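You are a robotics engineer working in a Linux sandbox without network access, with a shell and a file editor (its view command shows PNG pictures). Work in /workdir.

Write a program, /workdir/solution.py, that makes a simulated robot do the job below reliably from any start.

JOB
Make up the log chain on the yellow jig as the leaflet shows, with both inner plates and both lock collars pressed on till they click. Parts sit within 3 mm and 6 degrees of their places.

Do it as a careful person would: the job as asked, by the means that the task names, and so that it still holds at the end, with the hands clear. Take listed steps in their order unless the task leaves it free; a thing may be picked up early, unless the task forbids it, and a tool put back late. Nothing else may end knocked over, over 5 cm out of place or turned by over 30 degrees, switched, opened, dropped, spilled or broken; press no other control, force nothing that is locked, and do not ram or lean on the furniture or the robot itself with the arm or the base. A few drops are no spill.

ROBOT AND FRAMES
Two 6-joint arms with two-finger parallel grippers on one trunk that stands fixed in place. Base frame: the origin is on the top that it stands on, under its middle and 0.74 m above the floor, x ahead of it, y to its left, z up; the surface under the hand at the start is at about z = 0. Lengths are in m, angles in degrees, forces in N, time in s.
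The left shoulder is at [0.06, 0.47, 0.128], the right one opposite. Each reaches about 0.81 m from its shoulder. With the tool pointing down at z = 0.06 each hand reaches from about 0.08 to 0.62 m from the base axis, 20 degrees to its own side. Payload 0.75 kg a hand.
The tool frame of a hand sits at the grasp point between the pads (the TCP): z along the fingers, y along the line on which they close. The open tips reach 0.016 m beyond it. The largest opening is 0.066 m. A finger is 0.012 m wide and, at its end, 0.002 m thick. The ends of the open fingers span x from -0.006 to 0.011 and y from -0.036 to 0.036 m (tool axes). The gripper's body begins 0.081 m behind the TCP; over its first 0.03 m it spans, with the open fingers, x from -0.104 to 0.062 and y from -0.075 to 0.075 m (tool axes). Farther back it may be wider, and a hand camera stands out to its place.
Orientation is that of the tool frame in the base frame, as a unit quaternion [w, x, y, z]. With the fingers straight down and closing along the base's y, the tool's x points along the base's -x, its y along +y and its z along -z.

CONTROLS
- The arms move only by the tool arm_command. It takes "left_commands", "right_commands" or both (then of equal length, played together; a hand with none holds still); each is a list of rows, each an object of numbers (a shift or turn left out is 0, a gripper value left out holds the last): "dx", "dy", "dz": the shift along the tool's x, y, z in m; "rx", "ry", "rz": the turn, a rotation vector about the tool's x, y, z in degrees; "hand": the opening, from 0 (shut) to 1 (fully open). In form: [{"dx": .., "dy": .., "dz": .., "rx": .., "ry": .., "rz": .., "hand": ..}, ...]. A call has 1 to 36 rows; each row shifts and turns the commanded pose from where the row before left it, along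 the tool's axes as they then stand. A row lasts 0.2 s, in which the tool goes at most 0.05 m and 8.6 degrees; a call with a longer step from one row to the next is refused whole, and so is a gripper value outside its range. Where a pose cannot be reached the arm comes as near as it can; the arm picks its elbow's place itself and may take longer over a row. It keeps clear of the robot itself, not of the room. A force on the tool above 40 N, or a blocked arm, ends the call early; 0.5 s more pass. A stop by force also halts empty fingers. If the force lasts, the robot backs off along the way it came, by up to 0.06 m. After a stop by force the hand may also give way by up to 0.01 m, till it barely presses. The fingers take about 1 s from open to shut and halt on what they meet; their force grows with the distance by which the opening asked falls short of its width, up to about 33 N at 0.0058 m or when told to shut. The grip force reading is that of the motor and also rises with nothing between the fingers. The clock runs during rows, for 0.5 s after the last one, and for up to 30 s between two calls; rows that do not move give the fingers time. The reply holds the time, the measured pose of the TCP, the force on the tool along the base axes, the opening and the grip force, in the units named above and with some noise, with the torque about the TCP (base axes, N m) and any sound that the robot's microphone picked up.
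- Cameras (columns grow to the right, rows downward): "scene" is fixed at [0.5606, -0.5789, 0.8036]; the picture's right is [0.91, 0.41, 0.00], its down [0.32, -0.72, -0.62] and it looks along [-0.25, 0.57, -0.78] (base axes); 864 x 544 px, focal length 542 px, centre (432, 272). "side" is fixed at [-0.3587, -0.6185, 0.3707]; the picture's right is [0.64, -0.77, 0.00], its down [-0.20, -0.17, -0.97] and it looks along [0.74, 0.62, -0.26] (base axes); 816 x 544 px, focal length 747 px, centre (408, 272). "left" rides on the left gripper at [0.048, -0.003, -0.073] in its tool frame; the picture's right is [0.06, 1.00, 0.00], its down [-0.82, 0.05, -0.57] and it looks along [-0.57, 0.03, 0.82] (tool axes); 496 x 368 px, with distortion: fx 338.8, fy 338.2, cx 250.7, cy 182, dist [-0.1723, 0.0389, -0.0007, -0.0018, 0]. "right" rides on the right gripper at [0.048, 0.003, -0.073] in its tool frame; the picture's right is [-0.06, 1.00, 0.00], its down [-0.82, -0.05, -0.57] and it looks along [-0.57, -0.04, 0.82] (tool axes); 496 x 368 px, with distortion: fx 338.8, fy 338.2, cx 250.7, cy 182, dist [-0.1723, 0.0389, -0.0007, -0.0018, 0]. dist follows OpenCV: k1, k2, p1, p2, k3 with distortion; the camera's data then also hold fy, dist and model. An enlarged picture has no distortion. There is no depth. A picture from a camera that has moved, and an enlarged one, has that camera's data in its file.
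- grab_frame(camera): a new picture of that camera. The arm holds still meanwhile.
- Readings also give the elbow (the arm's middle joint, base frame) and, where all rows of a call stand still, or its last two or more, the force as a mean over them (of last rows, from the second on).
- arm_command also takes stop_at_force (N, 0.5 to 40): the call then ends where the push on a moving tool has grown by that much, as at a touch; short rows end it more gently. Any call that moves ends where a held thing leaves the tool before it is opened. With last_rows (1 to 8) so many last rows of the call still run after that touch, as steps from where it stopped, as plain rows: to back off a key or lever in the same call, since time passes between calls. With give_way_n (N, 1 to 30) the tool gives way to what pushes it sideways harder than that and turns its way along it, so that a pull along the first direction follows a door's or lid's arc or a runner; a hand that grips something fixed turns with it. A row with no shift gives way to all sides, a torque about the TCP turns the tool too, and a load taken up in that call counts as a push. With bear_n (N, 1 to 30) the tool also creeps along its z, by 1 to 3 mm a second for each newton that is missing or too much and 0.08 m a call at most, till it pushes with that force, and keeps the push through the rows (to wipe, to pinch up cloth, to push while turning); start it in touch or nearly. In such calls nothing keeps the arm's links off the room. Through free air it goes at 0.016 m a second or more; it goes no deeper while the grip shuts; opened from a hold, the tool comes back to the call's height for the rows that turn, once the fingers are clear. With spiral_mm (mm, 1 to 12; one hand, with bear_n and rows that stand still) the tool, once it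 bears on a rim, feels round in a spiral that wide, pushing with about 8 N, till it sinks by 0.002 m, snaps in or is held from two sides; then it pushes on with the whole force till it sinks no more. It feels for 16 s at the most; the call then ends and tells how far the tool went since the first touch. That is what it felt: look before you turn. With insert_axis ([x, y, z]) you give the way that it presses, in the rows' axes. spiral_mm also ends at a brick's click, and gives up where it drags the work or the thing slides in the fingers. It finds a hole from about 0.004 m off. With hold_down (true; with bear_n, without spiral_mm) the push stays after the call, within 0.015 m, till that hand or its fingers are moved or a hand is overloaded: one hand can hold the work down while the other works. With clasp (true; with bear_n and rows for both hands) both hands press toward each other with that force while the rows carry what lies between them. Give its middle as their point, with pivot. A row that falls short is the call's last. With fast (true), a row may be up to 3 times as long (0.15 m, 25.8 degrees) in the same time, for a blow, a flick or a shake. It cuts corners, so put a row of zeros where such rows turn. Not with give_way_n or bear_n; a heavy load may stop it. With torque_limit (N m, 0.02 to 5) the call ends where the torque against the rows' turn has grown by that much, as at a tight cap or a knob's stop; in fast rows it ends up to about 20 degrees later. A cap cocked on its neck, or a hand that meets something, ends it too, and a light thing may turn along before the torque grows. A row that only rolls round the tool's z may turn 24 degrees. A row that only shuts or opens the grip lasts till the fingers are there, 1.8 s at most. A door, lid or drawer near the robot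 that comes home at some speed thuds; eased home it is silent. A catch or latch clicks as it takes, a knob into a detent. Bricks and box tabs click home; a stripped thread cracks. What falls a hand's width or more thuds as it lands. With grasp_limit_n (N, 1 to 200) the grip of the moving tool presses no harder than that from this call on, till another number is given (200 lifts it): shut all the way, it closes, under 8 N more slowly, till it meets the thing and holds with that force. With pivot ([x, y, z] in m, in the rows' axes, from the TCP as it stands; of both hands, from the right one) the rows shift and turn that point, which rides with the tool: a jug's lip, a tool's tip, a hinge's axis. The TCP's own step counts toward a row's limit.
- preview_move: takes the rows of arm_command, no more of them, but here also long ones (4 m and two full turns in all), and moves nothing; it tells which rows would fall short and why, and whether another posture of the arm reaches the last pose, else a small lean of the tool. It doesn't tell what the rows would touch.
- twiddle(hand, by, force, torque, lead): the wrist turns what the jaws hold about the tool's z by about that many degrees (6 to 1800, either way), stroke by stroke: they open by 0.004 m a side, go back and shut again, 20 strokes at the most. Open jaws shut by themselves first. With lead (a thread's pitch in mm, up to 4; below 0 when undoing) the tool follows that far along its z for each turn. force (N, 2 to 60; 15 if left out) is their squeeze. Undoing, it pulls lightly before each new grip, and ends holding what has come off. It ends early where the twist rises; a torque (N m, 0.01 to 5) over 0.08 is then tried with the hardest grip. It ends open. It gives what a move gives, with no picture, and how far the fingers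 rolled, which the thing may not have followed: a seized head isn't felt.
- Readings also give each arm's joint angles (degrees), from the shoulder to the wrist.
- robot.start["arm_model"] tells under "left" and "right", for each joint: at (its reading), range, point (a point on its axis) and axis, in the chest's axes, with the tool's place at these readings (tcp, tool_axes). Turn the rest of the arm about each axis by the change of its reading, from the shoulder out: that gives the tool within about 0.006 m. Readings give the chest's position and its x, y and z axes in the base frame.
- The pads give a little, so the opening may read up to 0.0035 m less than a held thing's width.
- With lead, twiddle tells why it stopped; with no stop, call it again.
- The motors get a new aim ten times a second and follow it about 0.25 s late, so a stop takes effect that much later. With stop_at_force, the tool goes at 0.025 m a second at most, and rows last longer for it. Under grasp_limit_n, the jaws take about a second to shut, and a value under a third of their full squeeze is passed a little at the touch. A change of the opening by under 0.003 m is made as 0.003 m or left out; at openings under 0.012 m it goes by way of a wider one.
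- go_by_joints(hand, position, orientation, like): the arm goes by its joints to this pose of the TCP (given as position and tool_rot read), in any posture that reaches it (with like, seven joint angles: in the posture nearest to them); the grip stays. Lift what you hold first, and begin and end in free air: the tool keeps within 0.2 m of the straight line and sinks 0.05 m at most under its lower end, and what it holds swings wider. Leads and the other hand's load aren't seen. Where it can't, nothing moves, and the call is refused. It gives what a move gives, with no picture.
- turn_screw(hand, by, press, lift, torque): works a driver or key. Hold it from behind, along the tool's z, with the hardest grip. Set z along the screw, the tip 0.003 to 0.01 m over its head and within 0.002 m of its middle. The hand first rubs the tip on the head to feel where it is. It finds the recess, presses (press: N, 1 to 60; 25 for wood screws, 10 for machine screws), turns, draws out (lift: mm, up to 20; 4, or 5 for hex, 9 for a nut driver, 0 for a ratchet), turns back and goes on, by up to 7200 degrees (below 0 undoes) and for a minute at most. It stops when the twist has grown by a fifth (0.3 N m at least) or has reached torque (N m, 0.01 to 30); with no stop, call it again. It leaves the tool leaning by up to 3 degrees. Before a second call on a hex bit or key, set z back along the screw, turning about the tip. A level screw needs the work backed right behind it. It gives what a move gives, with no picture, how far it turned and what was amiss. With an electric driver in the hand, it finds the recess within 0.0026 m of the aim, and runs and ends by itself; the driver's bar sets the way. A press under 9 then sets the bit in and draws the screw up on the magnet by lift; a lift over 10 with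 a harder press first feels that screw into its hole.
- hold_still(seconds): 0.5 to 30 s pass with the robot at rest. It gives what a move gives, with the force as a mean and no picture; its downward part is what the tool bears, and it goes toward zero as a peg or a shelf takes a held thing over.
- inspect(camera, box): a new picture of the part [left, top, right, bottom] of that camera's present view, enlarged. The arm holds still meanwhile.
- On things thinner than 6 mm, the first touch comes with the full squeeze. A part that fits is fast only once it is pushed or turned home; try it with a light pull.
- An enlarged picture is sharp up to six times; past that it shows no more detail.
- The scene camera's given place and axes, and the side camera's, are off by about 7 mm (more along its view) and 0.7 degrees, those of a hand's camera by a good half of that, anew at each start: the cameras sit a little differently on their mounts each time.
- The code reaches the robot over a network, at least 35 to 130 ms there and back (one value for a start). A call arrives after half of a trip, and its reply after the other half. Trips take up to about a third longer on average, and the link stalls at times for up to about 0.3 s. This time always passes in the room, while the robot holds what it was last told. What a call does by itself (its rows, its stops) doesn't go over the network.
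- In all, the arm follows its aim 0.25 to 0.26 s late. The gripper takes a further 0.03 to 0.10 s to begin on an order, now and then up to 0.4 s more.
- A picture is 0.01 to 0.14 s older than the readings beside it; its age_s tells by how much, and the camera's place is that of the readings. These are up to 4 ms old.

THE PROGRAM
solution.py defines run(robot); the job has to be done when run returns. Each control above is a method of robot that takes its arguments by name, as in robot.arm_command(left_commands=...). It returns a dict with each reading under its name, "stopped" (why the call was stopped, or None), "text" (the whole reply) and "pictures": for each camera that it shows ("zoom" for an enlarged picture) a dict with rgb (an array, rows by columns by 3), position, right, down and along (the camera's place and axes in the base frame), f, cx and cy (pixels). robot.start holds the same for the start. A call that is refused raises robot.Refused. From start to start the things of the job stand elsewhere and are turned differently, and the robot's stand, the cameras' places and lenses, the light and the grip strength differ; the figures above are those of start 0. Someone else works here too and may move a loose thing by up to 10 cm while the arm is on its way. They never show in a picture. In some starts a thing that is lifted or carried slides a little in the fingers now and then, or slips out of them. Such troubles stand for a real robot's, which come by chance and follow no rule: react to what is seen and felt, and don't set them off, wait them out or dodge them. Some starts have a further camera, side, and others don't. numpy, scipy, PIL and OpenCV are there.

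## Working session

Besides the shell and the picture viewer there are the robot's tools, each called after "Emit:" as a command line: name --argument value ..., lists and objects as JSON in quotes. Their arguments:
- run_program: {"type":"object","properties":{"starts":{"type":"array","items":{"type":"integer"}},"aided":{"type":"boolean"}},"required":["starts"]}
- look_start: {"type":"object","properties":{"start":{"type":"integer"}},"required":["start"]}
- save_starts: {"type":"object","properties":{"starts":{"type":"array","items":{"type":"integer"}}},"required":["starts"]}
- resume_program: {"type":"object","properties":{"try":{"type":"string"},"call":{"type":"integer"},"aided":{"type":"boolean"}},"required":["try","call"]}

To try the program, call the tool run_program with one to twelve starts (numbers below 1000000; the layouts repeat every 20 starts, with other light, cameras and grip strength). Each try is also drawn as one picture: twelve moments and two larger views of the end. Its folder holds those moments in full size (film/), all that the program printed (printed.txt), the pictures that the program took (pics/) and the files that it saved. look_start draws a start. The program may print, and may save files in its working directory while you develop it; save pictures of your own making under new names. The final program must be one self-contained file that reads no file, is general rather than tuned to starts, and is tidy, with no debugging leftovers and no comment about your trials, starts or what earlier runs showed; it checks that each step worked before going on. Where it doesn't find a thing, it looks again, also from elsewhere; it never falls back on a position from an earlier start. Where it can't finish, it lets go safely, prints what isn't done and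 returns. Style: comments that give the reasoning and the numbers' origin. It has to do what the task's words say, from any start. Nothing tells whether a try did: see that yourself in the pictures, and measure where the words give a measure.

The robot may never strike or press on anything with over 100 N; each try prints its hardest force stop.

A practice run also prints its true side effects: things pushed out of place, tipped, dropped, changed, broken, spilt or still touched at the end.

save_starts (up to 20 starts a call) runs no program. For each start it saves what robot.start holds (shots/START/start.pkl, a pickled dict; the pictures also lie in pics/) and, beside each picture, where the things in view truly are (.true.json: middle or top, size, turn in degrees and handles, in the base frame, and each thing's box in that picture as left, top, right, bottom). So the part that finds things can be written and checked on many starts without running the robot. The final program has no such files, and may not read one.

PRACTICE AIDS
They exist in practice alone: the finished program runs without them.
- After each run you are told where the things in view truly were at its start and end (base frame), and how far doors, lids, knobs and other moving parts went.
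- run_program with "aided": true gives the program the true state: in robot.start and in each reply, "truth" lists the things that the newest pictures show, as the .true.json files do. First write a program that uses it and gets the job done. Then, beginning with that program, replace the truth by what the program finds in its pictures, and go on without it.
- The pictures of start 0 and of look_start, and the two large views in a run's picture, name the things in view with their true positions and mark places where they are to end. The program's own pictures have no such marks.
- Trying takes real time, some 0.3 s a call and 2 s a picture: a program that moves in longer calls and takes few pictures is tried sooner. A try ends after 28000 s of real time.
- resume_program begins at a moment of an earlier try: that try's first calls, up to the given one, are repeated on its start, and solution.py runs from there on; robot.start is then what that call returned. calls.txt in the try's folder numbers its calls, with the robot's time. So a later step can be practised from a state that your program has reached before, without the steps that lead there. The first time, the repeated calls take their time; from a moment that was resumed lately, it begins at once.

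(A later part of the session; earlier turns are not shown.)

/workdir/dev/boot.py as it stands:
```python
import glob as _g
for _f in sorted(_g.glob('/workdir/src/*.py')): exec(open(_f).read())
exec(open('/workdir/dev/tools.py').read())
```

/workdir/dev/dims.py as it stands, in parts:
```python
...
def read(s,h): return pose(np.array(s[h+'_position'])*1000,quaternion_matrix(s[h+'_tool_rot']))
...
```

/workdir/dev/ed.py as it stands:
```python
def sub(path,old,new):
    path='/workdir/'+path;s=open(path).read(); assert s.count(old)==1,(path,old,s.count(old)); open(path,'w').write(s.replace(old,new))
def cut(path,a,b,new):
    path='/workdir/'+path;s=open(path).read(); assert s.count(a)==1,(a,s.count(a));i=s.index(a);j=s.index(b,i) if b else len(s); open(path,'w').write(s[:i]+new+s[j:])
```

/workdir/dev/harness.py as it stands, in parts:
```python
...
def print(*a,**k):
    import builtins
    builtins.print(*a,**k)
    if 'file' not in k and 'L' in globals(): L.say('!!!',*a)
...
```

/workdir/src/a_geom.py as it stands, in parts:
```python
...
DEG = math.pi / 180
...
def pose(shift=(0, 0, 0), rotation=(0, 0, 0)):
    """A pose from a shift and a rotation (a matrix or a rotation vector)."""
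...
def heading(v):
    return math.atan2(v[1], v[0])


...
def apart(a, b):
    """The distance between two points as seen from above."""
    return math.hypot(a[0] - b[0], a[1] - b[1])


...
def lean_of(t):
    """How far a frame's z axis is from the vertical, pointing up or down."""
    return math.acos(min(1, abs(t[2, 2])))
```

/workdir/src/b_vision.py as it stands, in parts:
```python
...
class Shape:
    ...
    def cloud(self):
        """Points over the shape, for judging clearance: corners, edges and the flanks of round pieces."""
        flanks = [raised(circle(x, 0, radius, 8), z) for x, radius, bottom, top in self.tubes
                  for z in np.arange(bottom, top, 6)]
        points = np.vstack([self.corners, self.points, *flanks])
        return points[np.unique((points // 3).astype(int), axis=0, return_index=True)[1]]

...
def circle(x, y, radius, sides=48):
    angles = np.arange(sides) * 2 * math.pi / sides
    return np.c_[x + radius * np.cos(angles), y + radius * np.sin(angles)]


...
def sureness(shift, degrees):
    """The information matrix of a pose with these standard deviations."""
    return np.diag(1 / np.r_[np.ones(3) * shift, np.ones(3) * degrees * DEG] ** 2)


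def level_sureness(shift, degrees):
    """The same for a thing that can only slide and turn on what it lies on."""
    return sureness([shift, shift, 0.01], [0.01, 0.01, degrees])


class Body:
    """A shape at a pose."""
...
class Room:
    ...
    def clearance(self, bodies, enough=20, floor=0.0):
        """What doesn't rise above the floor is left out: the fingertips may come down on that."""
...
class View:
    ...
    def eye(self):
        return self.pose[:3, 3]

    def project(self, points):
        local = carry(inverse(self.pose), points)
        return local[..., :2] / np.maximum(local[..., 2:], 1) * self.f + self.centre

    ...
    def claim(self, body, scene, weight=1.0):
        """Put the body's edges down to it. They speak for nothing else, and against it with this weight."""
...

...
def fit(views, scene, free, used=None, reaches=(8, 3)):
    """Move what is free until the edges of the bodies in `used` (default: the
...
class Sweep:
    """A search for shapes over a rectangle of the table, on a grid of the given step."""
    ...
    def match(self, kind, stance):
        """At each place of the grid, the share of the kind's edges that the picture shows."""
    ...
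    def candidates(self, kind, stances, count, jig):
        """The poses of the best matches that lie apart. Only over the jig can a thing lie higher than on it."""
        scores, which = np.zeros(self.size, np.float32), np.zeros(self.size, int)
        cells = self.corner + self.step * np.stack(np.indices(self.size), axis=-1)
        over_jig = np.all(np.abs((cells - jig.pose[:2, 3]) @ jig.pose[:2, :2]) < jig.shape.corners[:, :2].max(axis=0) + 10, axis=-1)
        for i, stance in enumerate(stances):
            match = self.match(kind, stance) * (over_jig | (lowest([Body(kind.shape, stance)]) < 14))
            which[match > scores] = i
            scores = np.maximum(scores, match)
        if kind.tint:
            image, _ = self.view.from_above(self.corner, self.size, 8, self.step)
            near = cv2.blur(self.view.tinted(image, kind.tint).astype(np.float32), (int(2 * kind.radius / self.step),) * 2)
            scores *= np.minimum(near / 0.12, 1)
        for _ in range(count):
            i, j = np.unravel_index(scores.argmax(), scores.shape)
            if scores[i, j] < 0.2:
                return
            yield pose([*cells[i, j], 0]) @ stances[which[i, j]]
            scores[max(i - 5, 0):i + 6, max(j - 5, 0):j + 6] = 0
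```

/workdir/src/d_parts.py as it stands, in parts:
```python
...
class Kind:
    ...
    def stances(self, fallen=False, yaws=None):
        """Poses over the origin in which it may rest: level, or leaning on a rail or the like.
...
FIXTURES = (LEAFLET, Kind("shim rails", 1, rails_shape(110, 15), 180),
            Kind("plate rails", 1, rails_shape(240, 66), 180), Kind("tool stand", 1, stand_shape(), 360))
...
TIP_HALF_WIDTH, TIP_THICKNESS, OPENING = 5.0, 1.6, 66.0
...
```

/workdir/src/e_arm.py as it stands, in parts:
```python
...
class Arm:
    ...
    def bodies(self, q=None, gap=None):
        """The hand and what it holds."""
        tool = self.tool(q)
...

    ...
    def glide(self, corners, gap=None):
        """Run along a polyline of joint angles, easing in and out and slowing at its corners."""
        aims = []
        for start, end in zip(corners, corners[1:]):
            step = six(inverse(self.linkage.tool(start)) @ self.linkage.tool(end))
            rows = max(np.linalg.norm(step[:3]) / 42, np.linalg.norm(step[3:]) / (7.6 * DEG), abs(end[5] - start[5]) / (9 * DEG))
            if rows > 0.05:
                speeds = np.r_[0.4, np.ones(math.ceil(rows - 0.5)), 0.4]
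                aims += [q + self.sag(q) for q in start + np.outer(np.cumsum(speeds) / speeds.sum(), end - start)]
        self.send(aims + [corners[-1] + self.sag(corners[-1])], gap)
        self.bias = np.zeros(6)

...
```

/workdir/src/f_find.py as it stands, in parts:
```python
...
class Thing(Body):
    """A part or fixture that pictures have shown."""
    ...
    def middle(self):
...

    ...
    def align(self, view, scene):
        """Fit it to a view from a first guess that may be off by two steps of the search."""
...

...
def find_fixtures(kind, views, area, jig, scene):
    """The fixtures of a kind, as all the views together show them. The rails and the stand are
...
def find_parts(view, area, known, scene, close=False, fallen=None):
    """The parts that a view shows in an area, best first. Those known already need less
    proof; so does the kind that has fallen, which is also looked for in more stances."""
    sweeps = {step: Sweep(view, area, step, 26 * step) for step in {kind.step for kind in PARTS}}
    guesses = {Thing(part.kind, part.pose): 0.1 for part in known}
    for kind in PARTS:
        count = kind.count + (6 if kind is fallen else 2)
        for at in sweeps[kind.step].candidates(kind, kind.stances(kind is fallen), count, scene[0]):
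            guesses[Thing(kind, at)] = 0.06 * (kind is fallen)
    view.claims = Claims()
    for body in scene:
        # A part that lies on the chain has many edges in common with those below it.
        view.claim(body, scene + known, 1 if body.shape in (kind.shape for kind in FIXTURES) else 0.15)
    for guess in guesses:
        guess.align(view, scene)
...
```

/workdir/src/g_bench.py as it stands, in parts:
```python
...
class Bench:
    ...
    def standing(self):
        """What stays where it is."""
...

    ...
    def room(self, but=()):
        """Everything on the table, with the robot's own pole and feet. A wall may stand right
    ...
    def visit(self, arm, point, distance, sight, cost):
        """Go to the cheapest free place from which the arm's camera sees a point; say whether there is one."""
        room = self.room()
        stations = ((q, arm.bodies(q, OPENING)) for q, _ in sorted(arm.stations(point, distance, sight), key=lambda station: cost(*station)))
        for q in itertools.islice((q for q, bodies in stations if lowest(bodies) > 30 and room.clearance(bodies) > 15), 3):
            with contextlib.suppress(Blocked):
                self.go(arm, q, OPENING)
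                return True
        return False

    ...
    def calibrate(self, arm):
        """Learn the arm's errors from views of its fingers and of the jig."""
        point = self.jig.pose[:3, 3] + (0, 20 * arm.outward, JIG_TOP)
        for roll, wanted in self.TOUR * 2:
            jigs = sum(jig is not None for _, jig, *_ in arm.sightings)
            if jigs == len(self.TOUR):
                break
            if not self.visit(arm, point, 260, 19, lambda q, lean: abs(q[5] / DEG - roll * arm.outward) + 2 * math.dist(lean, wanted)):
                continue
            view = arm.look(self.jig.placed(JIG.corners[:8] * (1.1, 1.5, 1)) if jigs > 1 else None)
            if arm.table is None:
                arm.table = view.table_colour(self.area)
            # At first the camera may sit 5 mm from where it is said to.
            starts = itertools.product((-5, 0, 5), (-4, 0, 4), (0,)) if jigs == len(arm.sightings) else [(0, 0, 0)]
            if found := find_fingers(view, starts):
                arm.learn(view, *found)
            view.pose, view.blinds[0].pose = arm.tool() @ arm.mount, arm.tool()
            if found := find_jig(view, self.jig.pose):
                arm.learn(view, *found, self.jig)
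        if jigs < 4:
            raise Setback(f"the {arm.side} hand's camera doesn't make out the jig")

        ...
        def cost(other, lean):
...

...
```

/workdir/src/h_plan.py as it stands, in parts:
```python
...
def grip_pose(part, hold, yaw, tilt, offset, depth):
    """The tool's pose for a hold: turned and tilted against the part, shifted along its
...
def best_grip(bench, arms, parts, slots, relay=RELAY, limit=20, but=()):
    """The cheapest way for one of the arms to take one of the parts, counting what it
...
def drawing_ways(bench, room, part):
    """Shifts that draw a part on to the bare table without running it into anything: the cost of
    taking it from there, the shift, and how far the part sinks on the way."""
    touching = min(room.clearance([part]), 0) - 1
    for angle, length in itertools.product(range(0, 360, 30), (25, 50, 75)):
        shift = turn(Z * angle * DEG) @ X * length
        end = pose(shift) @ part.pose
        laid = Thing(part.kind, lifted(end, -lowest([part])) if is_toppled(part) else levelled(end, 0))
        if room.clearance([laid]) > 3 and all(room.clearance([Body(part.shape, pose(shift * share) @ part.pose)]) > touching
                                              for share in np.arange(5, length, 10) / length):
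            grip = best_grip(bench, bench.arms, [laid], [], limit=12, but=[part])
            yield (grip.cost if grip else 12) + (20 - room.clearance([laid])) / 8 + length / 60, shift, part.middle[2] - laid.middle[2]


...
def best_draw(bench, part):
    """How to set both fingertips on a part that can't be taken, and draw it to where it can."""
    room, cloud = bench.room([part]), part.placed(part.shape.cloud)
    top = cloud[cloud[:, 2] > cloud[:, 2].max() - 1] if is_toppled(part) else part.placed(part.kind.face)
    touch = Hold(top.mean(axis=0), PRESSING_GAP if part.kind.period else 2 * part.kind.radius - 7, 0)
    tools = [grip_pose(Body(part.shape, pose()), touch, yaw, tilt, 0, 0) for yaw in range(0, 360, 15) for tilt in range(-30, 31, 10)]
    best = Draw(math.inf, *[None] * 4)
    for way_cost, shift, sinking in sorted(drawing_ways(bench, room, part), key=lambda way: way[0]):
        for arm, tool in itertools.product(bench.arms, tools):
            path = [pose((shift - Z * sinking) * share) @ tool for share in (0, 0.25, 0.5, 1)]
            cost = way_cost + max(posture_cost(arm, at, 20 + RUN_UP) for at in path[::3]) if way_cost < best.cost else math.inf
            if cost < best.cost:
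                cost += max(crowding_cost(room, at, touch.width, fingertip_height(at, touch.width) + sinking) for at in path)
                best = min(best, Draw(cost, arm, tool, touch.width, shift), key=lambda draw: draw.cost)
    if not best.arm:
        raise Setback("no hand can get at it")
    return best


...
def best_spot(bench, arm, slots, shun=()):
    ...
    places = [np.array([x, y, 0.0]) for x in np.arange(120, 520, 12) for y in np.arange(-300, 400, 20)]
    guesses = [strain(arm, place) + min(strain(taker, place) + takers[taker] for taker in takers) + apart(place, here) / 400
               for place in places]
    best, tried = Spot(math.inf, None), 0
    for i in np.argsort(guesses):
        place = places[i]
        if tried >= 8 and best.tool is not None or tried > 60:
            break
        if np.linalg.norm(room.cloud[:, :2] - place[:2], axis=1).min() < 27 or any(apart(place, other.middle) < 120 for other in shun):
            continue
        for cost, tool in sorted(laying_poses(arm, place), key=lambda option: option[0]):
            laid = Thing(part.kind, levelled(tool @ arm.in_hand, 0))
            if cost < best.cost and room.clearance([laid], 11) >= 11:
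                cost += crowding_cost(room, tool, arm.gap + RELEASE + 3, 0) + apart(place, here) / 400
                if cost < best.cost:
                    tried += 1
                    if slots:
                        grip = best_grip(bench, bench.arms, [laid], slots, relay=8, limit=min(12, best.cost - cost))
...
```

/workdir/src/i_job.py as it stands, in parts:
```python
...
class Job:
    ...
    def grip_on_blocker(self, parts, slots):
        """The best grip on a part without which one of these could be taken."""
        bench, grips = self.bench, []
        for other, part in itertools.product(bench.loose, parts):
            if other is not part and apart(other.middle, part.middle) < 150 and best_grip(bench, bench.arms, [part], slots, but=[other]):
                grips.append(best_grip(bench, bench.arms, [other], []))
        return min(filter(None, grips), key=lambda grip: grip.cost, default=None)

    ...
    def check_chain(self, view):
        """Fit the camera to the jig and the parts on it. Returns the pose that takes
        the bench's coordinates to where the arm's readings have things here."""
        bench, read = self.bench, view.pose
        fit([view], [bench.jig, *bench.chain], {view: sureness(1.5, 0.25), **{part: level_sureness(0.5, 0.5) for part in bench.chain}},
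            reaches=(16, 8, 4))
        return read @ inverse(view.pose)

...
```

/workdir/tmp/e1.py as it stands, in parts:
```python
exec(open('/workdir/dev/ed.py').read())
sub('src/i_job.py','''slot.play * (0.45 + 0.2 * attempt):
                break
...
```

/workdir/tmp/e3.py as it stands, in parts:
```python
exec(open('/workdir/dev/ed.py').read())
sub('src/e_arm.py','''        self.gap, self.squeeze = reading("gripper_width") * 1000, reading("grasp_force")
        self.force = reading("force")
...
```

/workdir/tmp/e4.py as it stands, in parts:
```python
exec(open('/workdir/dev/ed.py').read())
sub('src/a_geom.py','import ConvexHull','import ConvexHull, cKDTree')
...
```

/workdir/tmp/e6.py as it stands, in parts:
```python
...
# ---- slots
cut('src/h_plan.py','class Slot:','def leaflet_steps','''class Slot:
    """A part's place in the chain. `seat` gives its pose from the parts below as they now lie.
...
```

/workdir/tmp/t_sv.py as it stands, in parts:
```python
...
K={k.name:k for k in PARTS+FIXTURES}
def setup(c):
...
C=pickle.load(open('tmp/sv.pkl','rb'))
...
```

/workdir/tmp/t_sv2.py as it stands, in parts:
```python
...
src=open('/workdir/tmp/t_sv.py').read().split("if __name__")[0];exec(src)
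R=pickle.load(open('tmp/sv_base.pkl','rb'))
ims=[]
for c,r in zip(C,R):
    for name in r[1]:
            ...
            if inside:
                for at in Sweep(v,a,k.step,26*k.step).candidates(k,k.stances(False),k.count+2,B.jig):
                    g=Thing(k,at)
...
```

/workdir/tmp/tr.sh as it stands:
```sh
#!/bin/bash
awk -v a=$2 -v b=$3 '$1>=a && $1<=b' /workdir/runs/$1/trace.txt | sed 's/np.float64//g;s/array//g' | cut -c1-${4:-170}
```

```bash
cd /workdir && cat > tmp/t_sv3.py <<'EOF'
import sys;sys.argv=sys.argv[:1]
src=open('/workdir/tmp/t_sv.py').read().split("if __name__")[0];exec(src)
ims=[]
for run,name,at,calls in (('026_start117','inner plate',(293,-217),(117,126,144)),('027_start126','bush link',(100,266),(58,)),('027_start131','shim',(476,135),(89,))):
    c=[c for c in C if c['run']==run][0];k=K[name];T=[T for n,T in c['truth'] if n==name and apart(T[:3,3],at)<5][0]
    B,VV=setup(c)
    for i,v,a in VV:
        if i not in calls: continue
        t=Thing(k,T);t.align(v,B.standing());sw=Sweep(v,a,k.step,26*k.step);S=k.stances(False)
        M=np.array([sw.match(k,s) for s in S]);cell=np.round((t.middle[:2]-sw.corner)/k.step).astype(int)
        loc=M[:,max(cell[0]-1,0):cell[0]+2,max(cell[1]-1,0):cell[1]+2].max(axis=(1,2));j=loc.argmax()
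        print(run,i,'true yaw',round(heading(t.pose[:3,0])/DEG),'best there %.2f'%loc[j],'yaw',round(heading(S[j][:3,0])/DEG),'z',S[j][2,3].round(),'lean',round(lean_of(S[j])/DEG),'area',a.ravel().round(),'eye',v.eye.round())
        for p in sw.candidates(k,S,8,B.jig):
            g=Thing(k,p);ce=np.round((g.middle[:2]-sw.corner)/k.step).astype(int);print('      ',g.middle.round(),round(heading(p[:3,0])/DEG),round(lean_of(p)/DEG),'%.2f'%M[:,ce[0],ce[1]].max(),end=';')
        print()
        im=v.rgb.copy();cv2.circle(im,tuple(v.project(t.middle).astype(int).tolist()),4,(255,0,255),-1);ims.append(cv2.resize(im,(500,371)))
ims+=[ims[0]*0]*(-len(ims)%3)
cv2.imwrite('tmp/a.png',np.vstack([np.hstack(ims[i:i+3]) for i in range(0,len(ims),3)])[...,::-1])
EOF
OPENBLAS_NUM_THREADS=1 python3 tmp/t_sv3.py 2>&1 | sed 's/np.float64//g;s/  */ /g' | cut -c1-330
```

```text
026_start117 117 true yaw 89 best there 0.43 yaw 90 z 12.0 lean 0 area [ 10. -302. 600. 285.] eye [ 145. -203. 281.]
 [ 292. -212. 14.] 90 0 0.43; [245. -42. 14.] 108 0 0.42; [280. -89. 2.] 66 0 0.36; [ 280. -149. 14.] 120 0 0.35; [ 295. -102. 2.] 30 0 0.34; [265. -87. 14.] 84 0 0.33; [ 292. -227. 13.] 96 13 0.32; [ 295. -139. 2.] 144 0 0.28;
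026_start117 126 true yaw 89 best there 0.27 yaw 90 z 12.0 lean 0 area [ 133. -422. 600. 233.] eye [ 242. -266. 282.]
 [ 435. -189. 13.] 90 13 0.46; [ 348. -262. 13.] 84 13 0.38; [278. -92. 14.] 54 0 0.32; [253. -82. 9.] 96 27 0.31; [ 288. -132. 14.] 156 0 0.31; [453. -64. 13.] 36 13 0.31; [ 290. -109. 2.] 6 0 0.28; [ 553. -159. 2.] 90 0 0.28;
026_start117 144 true yaw 89 best there 0.32 yaw 90 z 11.0 lean 13 area [ 10. -430. 482. 21.] eye [ 153. -219. 331.]
 [248. -32. 2.] 108 0 0.39; [148. -7. 2.] 90 0 0.39; [282. -87. 2.] 60 0 0.35; [ 295. -135. 2.] 150 0 0.34; [ 298. -115. 2.] 6 0 0.33; [ 345. -115. 13.] 0 13 0.33; [ 292. -217. 13.] 90 13 0.32; [258. -90. 13.] 90 13 0.32;
027_start126 58 true yaw 174 best there 0.31 yaw 174 z 0.0 lean 0 area [ 10. -22. 472. 480.] eye [152. 220. 332.]
 [160. 201. 18.] 174 0 0.35; [158. 226. 18.] 36 0 0.34; [130. 238. 18.] 90 0 0.34; [148. 176. 17.] 126 0 0.32; [100. 266. 18.] 174 0 0.31; [115. 236. 17.] 114 0 0.30; [322. 146. 18.] 42 0 0.29; [210. 81. 17.] 126 0 0.29;
027_start131 89 true yaw -61 best there 0.28 yaw 0 z 12.0 lean 0 area [ 10. -304. 600. 278.] eye [ 143. -203. 281.]
 [451. 51. 1.] 0 0 0.59; [346. 220. 13.] 0 0 0.52; [356. 243. 1.] 0 0 0.52; [352. 234. 5.] -20 18 0.44; [336. 58. 5.] -120 18 0.38; [375. -59. 10.] 60 52 0.36; [336. -92. 5.] -40 18 0.36; [329. -99. 10.] -160 52 0.35;
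```

View /workdir/tmp/a.png

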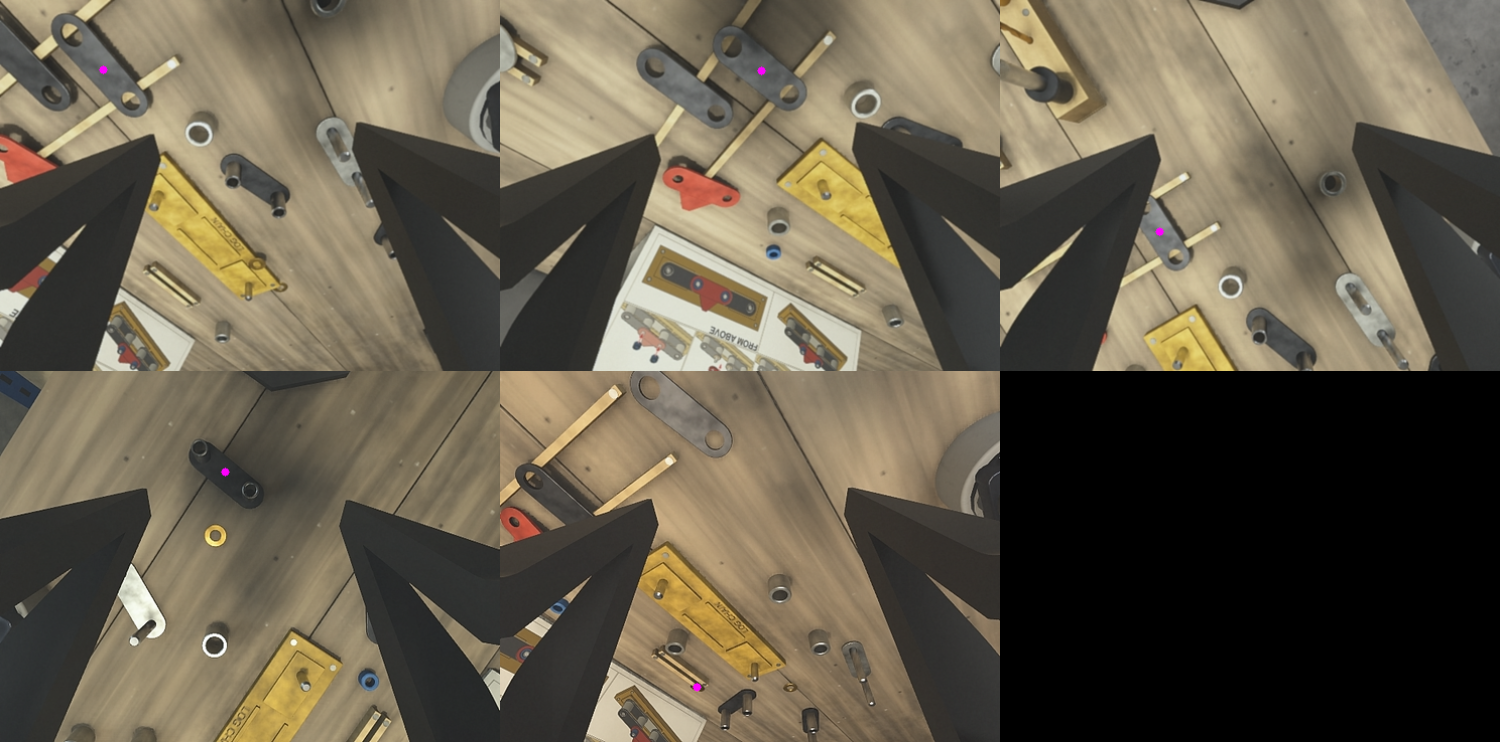

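```bash
cd /workdir && sed -i 's/count = kind.count + (6 if kind is fallen else 2)/count = kind.count + (8 if kind is fallen else 4)/' src/f_find.py && grep -n "count = kind.count" src/f_find.py && (OPENBLAS_NUM_THREADS=1 python3 tmp/t_close.py tmp/close2.pkl > tmp/close2_new.txt; cp tmp/close_all.txt tmp/close2_new_all.txt; OPENBLAS_NUM_THREADS=1 python3 tmp/t_sv.py new > tmp/sv_new.txt 2>&1)
```

```text
217:        count = kind.count + (8 if kind is fallen else 4)
Still running in the background as job /tmp/bash_jobs.1000/cfbc13c2ebdc (pid 12855).
```

```bash
cd /workdir; ls /tmp/bash_jobs.1000/cfbc13c2ebdc; cat /tmp/bash_jobs.1000/cfbc13c2ebdc/rc 2>/dev/null; pgrep -af t_sv; echo BASE; cut -c1-200 tmp/close2_base.txt; echo NEW; cut -c1-200 tmp/close2_new.txt; cut -c1-200 tmp/sv_new.txt
```

```text
pid
stderr
stdout
waiter
BASE
019_start20:359 inner plate was [ 336. -276.   -2.] l1 REJECT true (20, array([ 355., -268.,   14.]), 0) [NEW inner plate 0.69 d[-0.3 -0.2  0. ] lean 0/0] [NEW spur plate 0.57 d[ 0.1 -0.3  0. ] lean 0
020_start30:343 shim was [383. -80.  12.] l20  [ 0.65 d[ 3.1 -1.3 -5.6] lean 28/21] 2.0s
020_start30:354 shim was [383. -80.  12.] l21  [ 0.66 d[ 3.  -1.4 -5.8] lean 26/21] 1.9s
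020_start30:366 shim was [382. -80.  12.] l20  [ 0.65 d[ 2.9 -1.2 -5.6] lean 27/21] 2.0s
020_start30:377 shim was [382. -80.  13.] l21  [ 0.65 d[ 3.  -1.  -5.7] lean 27/21] 1.8s
020_start30:388 shim was [382. -80.  13.] l21  [ 0.65 d[ 2.9 -1.1 -5.7] lean 27/21] 1.9s
020_start30:399 shim was [383. -80.  13.] l21  [ 0.64 d[ 1.3 -0.8 -2.6] lean 21/21] 1.9s
020_start35:283 inner plate was [537.  78.  35.] l22 REJECT true (342, array([ 343., -204.,   14.]), 0) 2.4s
020_start37:289 inner plate was [ 361. -248.   14.] l0 REJECT true (0, array([ 361., -248.,   14.]), 0) 4.6s
020_start37:293 inner plate was [ 535. -174.   22.] l27 REJECT true (189, array([ 361., -248.,   14.]), 0) 3.4s
020_start37:299 inner plate was [ 360. -248.   14.] l0 REJECT true (0, array([ 361., -248.,   14.]), 0) 4.6s
020_start37:307 inner plate was [ 361. -248.   14.] l0 REJECT true (0, array([ 361., -248.,   14.]), 0) 4.6s
020_start37:311 inner plate was [ 534. -175.   23.] l27 REJECT true (188, array([ 361., -248.,   14.]), 0) 3.7s
020_start37:390 shim was [322.  92.  13.] l0 REJECT true (2, array([320.,  93.,  13.]), 0) 3.6s
020_start41:197 pin link was [241. 118.  28.] l0 REJECT true (33, array([273., 116.,  36.]), 16) [NEW pin link 0.74 d[ 0.6  0.3 -0.1] lean 16/16] 2.3s
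020_start41:243 bush link was [ 90. 107.  18.] l0 REJECT true (56, array([ 98., 163.,  17.]), 0) [NEW bush link 0.66 d[-0.2  0.9  0.5] lean 0/0] 3.1s
456 cpu mean 1.2
NEW
019_start20:359 inner plate was [ 336. -276.   -2.] l1 REJECT true (20, array([ 355., -268.,   14.]), 0) [NEW inner plate 0.77 d[-0.3 -0.2  0. ] lean 0/0] [NEW spur plate 0.69 d[ 0.1 -0.3  0. ] lean 0
020_start30:343 shim was [383. -80.  12.] l20  [ 0.65 d[ 3.1 -1.3 -5.6] lean 28/21] 1.9s
020_start30:354 shim was [383. -80.  12.] l21  [ 0.66 d[ 3.  -1.4 -5.8] lean 26/21] 1.8s
020_start30:366 shim was [382. -80.  12.] l20  [ 0.65 d[ 2.9 -1.2 -5.6] lean 27/21] 1.9s
020_start30:377 shim was [382. -80.  13.] l21  [ 0.65 d[ 3.  -1.  -5.7] lean 27/21] 1.7s
020_start30:388 shim was [382. -80.  13.] l21  [ 0.65 d[ 2.9 -1.1 -5.7] lean 27/21] 1.8s
020_start30:399 shim was [383. -80.  13.] l21  [ 0.64 d[ 1.3 -0.8 -2.6] lean 21/21] 1.8s
020_start35:283 inner plate was [537.  78.  35.] l22 REJECT true (342, array([ 343., -204.,   14.]), 0) 2.5s
020_start37:293 inner plate was [ 535. -174.   22.] l27 REJECT true (189, array([ 361., -248.,   14.]), 0) 3.7s
020_start37:299 inner plate was [ 360. -248.   14.] l0 REJECT true (0, array([ 361., -248.,   14.]), 0) 4.7s
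020_start37:307 inner plate was [ 361. -248.   14.] l0 REJECT true (0, array([ 361., -248.,   14.]), 0) 4.6s
020_start37:311 inner plate was [ 534. -175.   23.] l27 REJECT true (188, array([ 361., -248.,   14.]), 0) 3.8s
020_start37:390 shim was [322.  92.  13.] l0 REJECT true (2, array([320.,  93.,  13.]), 0) 3.6s
020_start41:197 pin link was [241. 118.  28.] l0 REJECT true (33, array([273., 116.,  36.]), 16) [NEW pin link 0.75 d[ 0.6  0.3 -0.1] lean 16/16] 2.5s
020_start41:243 bush link was [ 90. 107.  18.] l0 REJECT true (56, array([ 98., 163.,  17.]), 0) [NEW bush link 0.66 d[-0.2  0.9  0.5] lean 0/0] 3.4s
456 cpu mean 1.2
```

```bash
cd /workdir && cut -c1-220 tmp/sv_new.txt; grep -n "claim" src/*.py | cut -c1-150
```

```text
024_start100 [] [('pin link', [271.0, 250.0, 29.0], 0.75, 0.9), ('spur plate', [405.0, -240.0, 4.0], 0.83, 0.44), ('roller', [236.0, 166.0, 9.0], 0.82, 0.3)]
024_start103 ['bush link'] []
024_start105 [] [('inner plate', [290.0, -195.0, 13.0], 0.81, 2.45), ('pin link', [243.0, 289.0, 31.0], 0.79, 0.58), ('roller', [124.0, 42.0, 11.0], 0.79, 0.37)]
024_start110 ['lock collar'] [('spur plate', [420.0, -255.0, 16.0], 0.81, 1.86), ('shim', [553.0, 224.0, 1.0], 0.8, 0.79)]
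024_start111 [] [('bush link', [458.0, 215.0, 14.0], 0.74, 1.6), ('lock collar', [389.0, -323.0, 5.0], 0.82, 1.58), ('roller', [143.0, 250.0, 11.0], 0.74, 1.15), ('shim', [473.0, 125.0, 10.0], 0.65, 0.48)]
026_start105 [] [('inner plate', [290.0, -195.0, 14.0], 0.82, 2.42), ('pin link', [243.0, 289.0, 31.0], 0.79, 0.57), ('roller', [124.0, 42.0, 11.0], 0.8, 0.38)]
026_start115 ['lock collar'] []
027_start122 [] [('roller', [179.0, 45.0, 10.0], 0.69, 0.8)]
027_start129 [] [('inner plate', [188.0, 323.0, 10.0], 0.67, 0.23)]
027_start130 ['lock collar'] []
027_start131 ['shim'] []
028_start135 ['lock collar'] []
missing 6 odd 17 weak 12 cpu 34.5
src/b_vision.py:203:        """Zero where no edge is claimed."""
src/b_vision.py:222:        self.claims = Claims()
src/b_vision.py:326:        claimed = self.claims.weights_at(pixels, normals)
src/b_vision.py:327:        hits *= claimed == 0
src/b_vision.py:330:        counts = np.bincount(directions, np.where(claimed, claimed, 1), 4) + len(hits) / 100
src/b_vision.py:333:    def claim(self, body, scene, weight=1.0):
src/b_vision.py:335:        self.claims.add(*self.visible_edges(body, scene, 1)[1:3], weight)
src/f_find.py:220:    view.claims = Claims()
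src/f_find.py:223:        view.claim(body, scene + known, 1 if body.shape in (kind.shape for kind in FIXTURES) else 0.15)
src/f_find.py:237:            view.claim(guess, scene + found)
src/g_bench.py:119:                    view.claim(fixture, self.standing())
```

```bash
cd /workdir && cat > tmp/t_fx.py <<'EOF'
import sys;sys.argv=sys.argv[:1]
src=open('/workdir/tmp/t_sv.py').read().split("if __name__")[0];exec(src)
def fx(j):
    c=C[j];B,VV=setup(c);old=B.fixtures;B.fixtures=[];views=[v for i,v,a in VV if v.blinds]
    for kind in FIXTURES:
        for f in find_fixtures(kind,views,np.array([[10,-780],[600,780.]]),B.jig,B.standing()):
            B.fixtures.append(f)
            for v in views: v.claim(f,B.standing())
    d=lambda A,O:[(f.kind.name,f.middle.round().tolist()) for f in A if not any(o.kind is f.kind and apart(o.middle,f.middle)<3 for o in O)]
    return c['run'],d(B.fixtures,old),d(old,B.fixtures),len(old)
import multiprocessing as mp
with mp.Pool(2) as P:
    for r in P.map(fx,range(len(C)),1):
        if r[1] or r[2] or r[3]<4: print(*r)
EOF
time OPENBLAS_NUM_THREADS=1 timeout 500 python3 tmp/t_fx.py | cut -c1-200
```

```text
real	7m4.913s
user	13m29.498s
sys	0m28.043s
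```

```bash
cd /workdir && sed -i "s/sv_base.pkl/sv_new.pkl/; s/k.count+2/k.count+4/; s/for c,r in zip(C,R):/for c,r in zip(C,R):\n    if '103' not in c['run']: continue/" tmp/t_sv2.py && OPENBLAS_NUM_THREADS=1 python3 tmp/t_sv2.py 2>&1 | sed 's/np.float64//g' | cut -c1-170
```

```text
024_start103 bush link [105. -38.   0.] 0
     70 hand d 461 free 0.72 claimed 0.72 vis 0.76 tint 1.00 OUT []
     105 hand d 311 free 0.63 claimed 0.63 vis 0.58 tint 1.00 in [([-9.0, 1.0, -1.0], 0.53)]
     125 hand d 395 free 0.66 claimed 0.66 vis 0.82 tint 1.00 in []
```

```bash
cd /workdir && cat > tmp/e5.py <<'EOF'
exec(open('/workdir/dev/ed.py').read())
sub('src/b_vision.py','''        over_jig = np.all(np.abs((cells - jig.pose[:2, 3]) @ jig.pose[:2, :2]) < jig.shape.corners[:, :2].max(axis=0) + 10, axis=-1)
''','''        from_jig = np.abs((cells - jig.pose[:2, 3]) @ jig.pose[:2, :2])
        over_jig = np.all(from_jig < jig.shape.corners[:, :2].max(axis=0) + 10, axis=-1)
''')
sub('src/e_arm.py','''            rows = max(np.linalg.norm(step[:3]) / 42, np.linalg.norm(step[3:]) / (7.6 * DEG), abs(end[5] - start[5]) / (9 * DEG))
''','''            rows = max(np.linalg.norm(step[:3]) / 42, np.linalg.norm(step[3:]) / (7.6 * DEG),
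                       abs(end[5] - start[5]) / (9 * DEG))
''')
sub('src/g_bench.py','''        stations = ((q, arm.bodies(q, OPENING)) for q, _ in sorted(arm.stations(point, distance, sight), key=lambda station: cost(*station)))
''','''        ranked = sorted(arm.stations(point, distance, sight), key=lambda station: cost(*station))
        stations = ((q, arm.bodies(q, OPENING)) for q, _ in ranked)
''')
sub('src/g_bench.py','''            if not self.visit(arm, point, 260, 19, lambda q, lean: abs(q[5] / DEG - roll * arm.outward) + 2 * math.dist(lean, wanted)):
''','''            if not self.visit(arm, point, 260, 19,
                              lambda q, lean: abs(q[5] / DEG - roll * arm.outward) + 2 * math.dist(lean, wanted)):
''')
sub('src/h_plan.py','''            yield (grip.cost if grip else 12) + (20 - room.clearance([laid])) / 8 + length / 60, shift, part.middle[2] - laid.middle[2]
''','''            cost = (grip.cost if grip else 12) + (20 - room.clearance([laid])) / 8 + length / 60
            yield cost, shift, part.middle[2] - laid.middle[2]
''')
sub('src/h_plan.py','''    tools = [grip_pose(Body(part.shape, pose()), touch, yaw, tilt, 0, 0) for yaw in range(0, 360, 15) for tilt in range(-30, 31, 10)]
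''','''    tools = [grip_pose(Body(part.shape, pose()), touch, yaw, tilt, 0, 0)
             for yaw in range(0, 360, 15) for tilt in range(-30, 31, 10)]
''')
sub('src/h_plan.py','''        if np.linalg.norm(room.cloud[:, :2] - place[:2], axis=1).min() < 27 or any(apart(place, other.middle) < 120 for other in shun):
''','''        taken = np.linalg.norm(room.cloud[:, :2] - place[:2], axis=1).min() < 27
        if taken or any(apart(place, other.middle) < 120 for other in shun):
''')
sub('src/i_job.py','''            if other is not part and apart(other.middle, part.middle) < 150 and best_grip(bench, bench.arms, [part], slots, but=[other]):
''','''            near = other is not part and apart(other.middle, part.middle) < 150
            if near and best_grip(bench, bench.arms, [part], slots, but=[other]):
''')
sub('src/i_job.py','''        fit([view], [bench.jig, *bench.chain], {view: sureness(1.5, 0.25), **{part: level_sureness(0.5, 0.5) for part in bench.chain}},
            reaches=(16, 8, 4))
''','''        free = {view: sureness(1.5, 0.25), **{part: level_sureness(0.5, 0.5) for part in bench.chain}}
        fit([view], [bench.jig, *bench.chain], free, reaches=(16, 8, 4))
''')
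EOF
python3 tmp/e5.py && ./mk.sh && awk 'length>128' src/*.py | wc -l; rm -rf old/src_029; cp -r src old/src_029
```

```text
0
```

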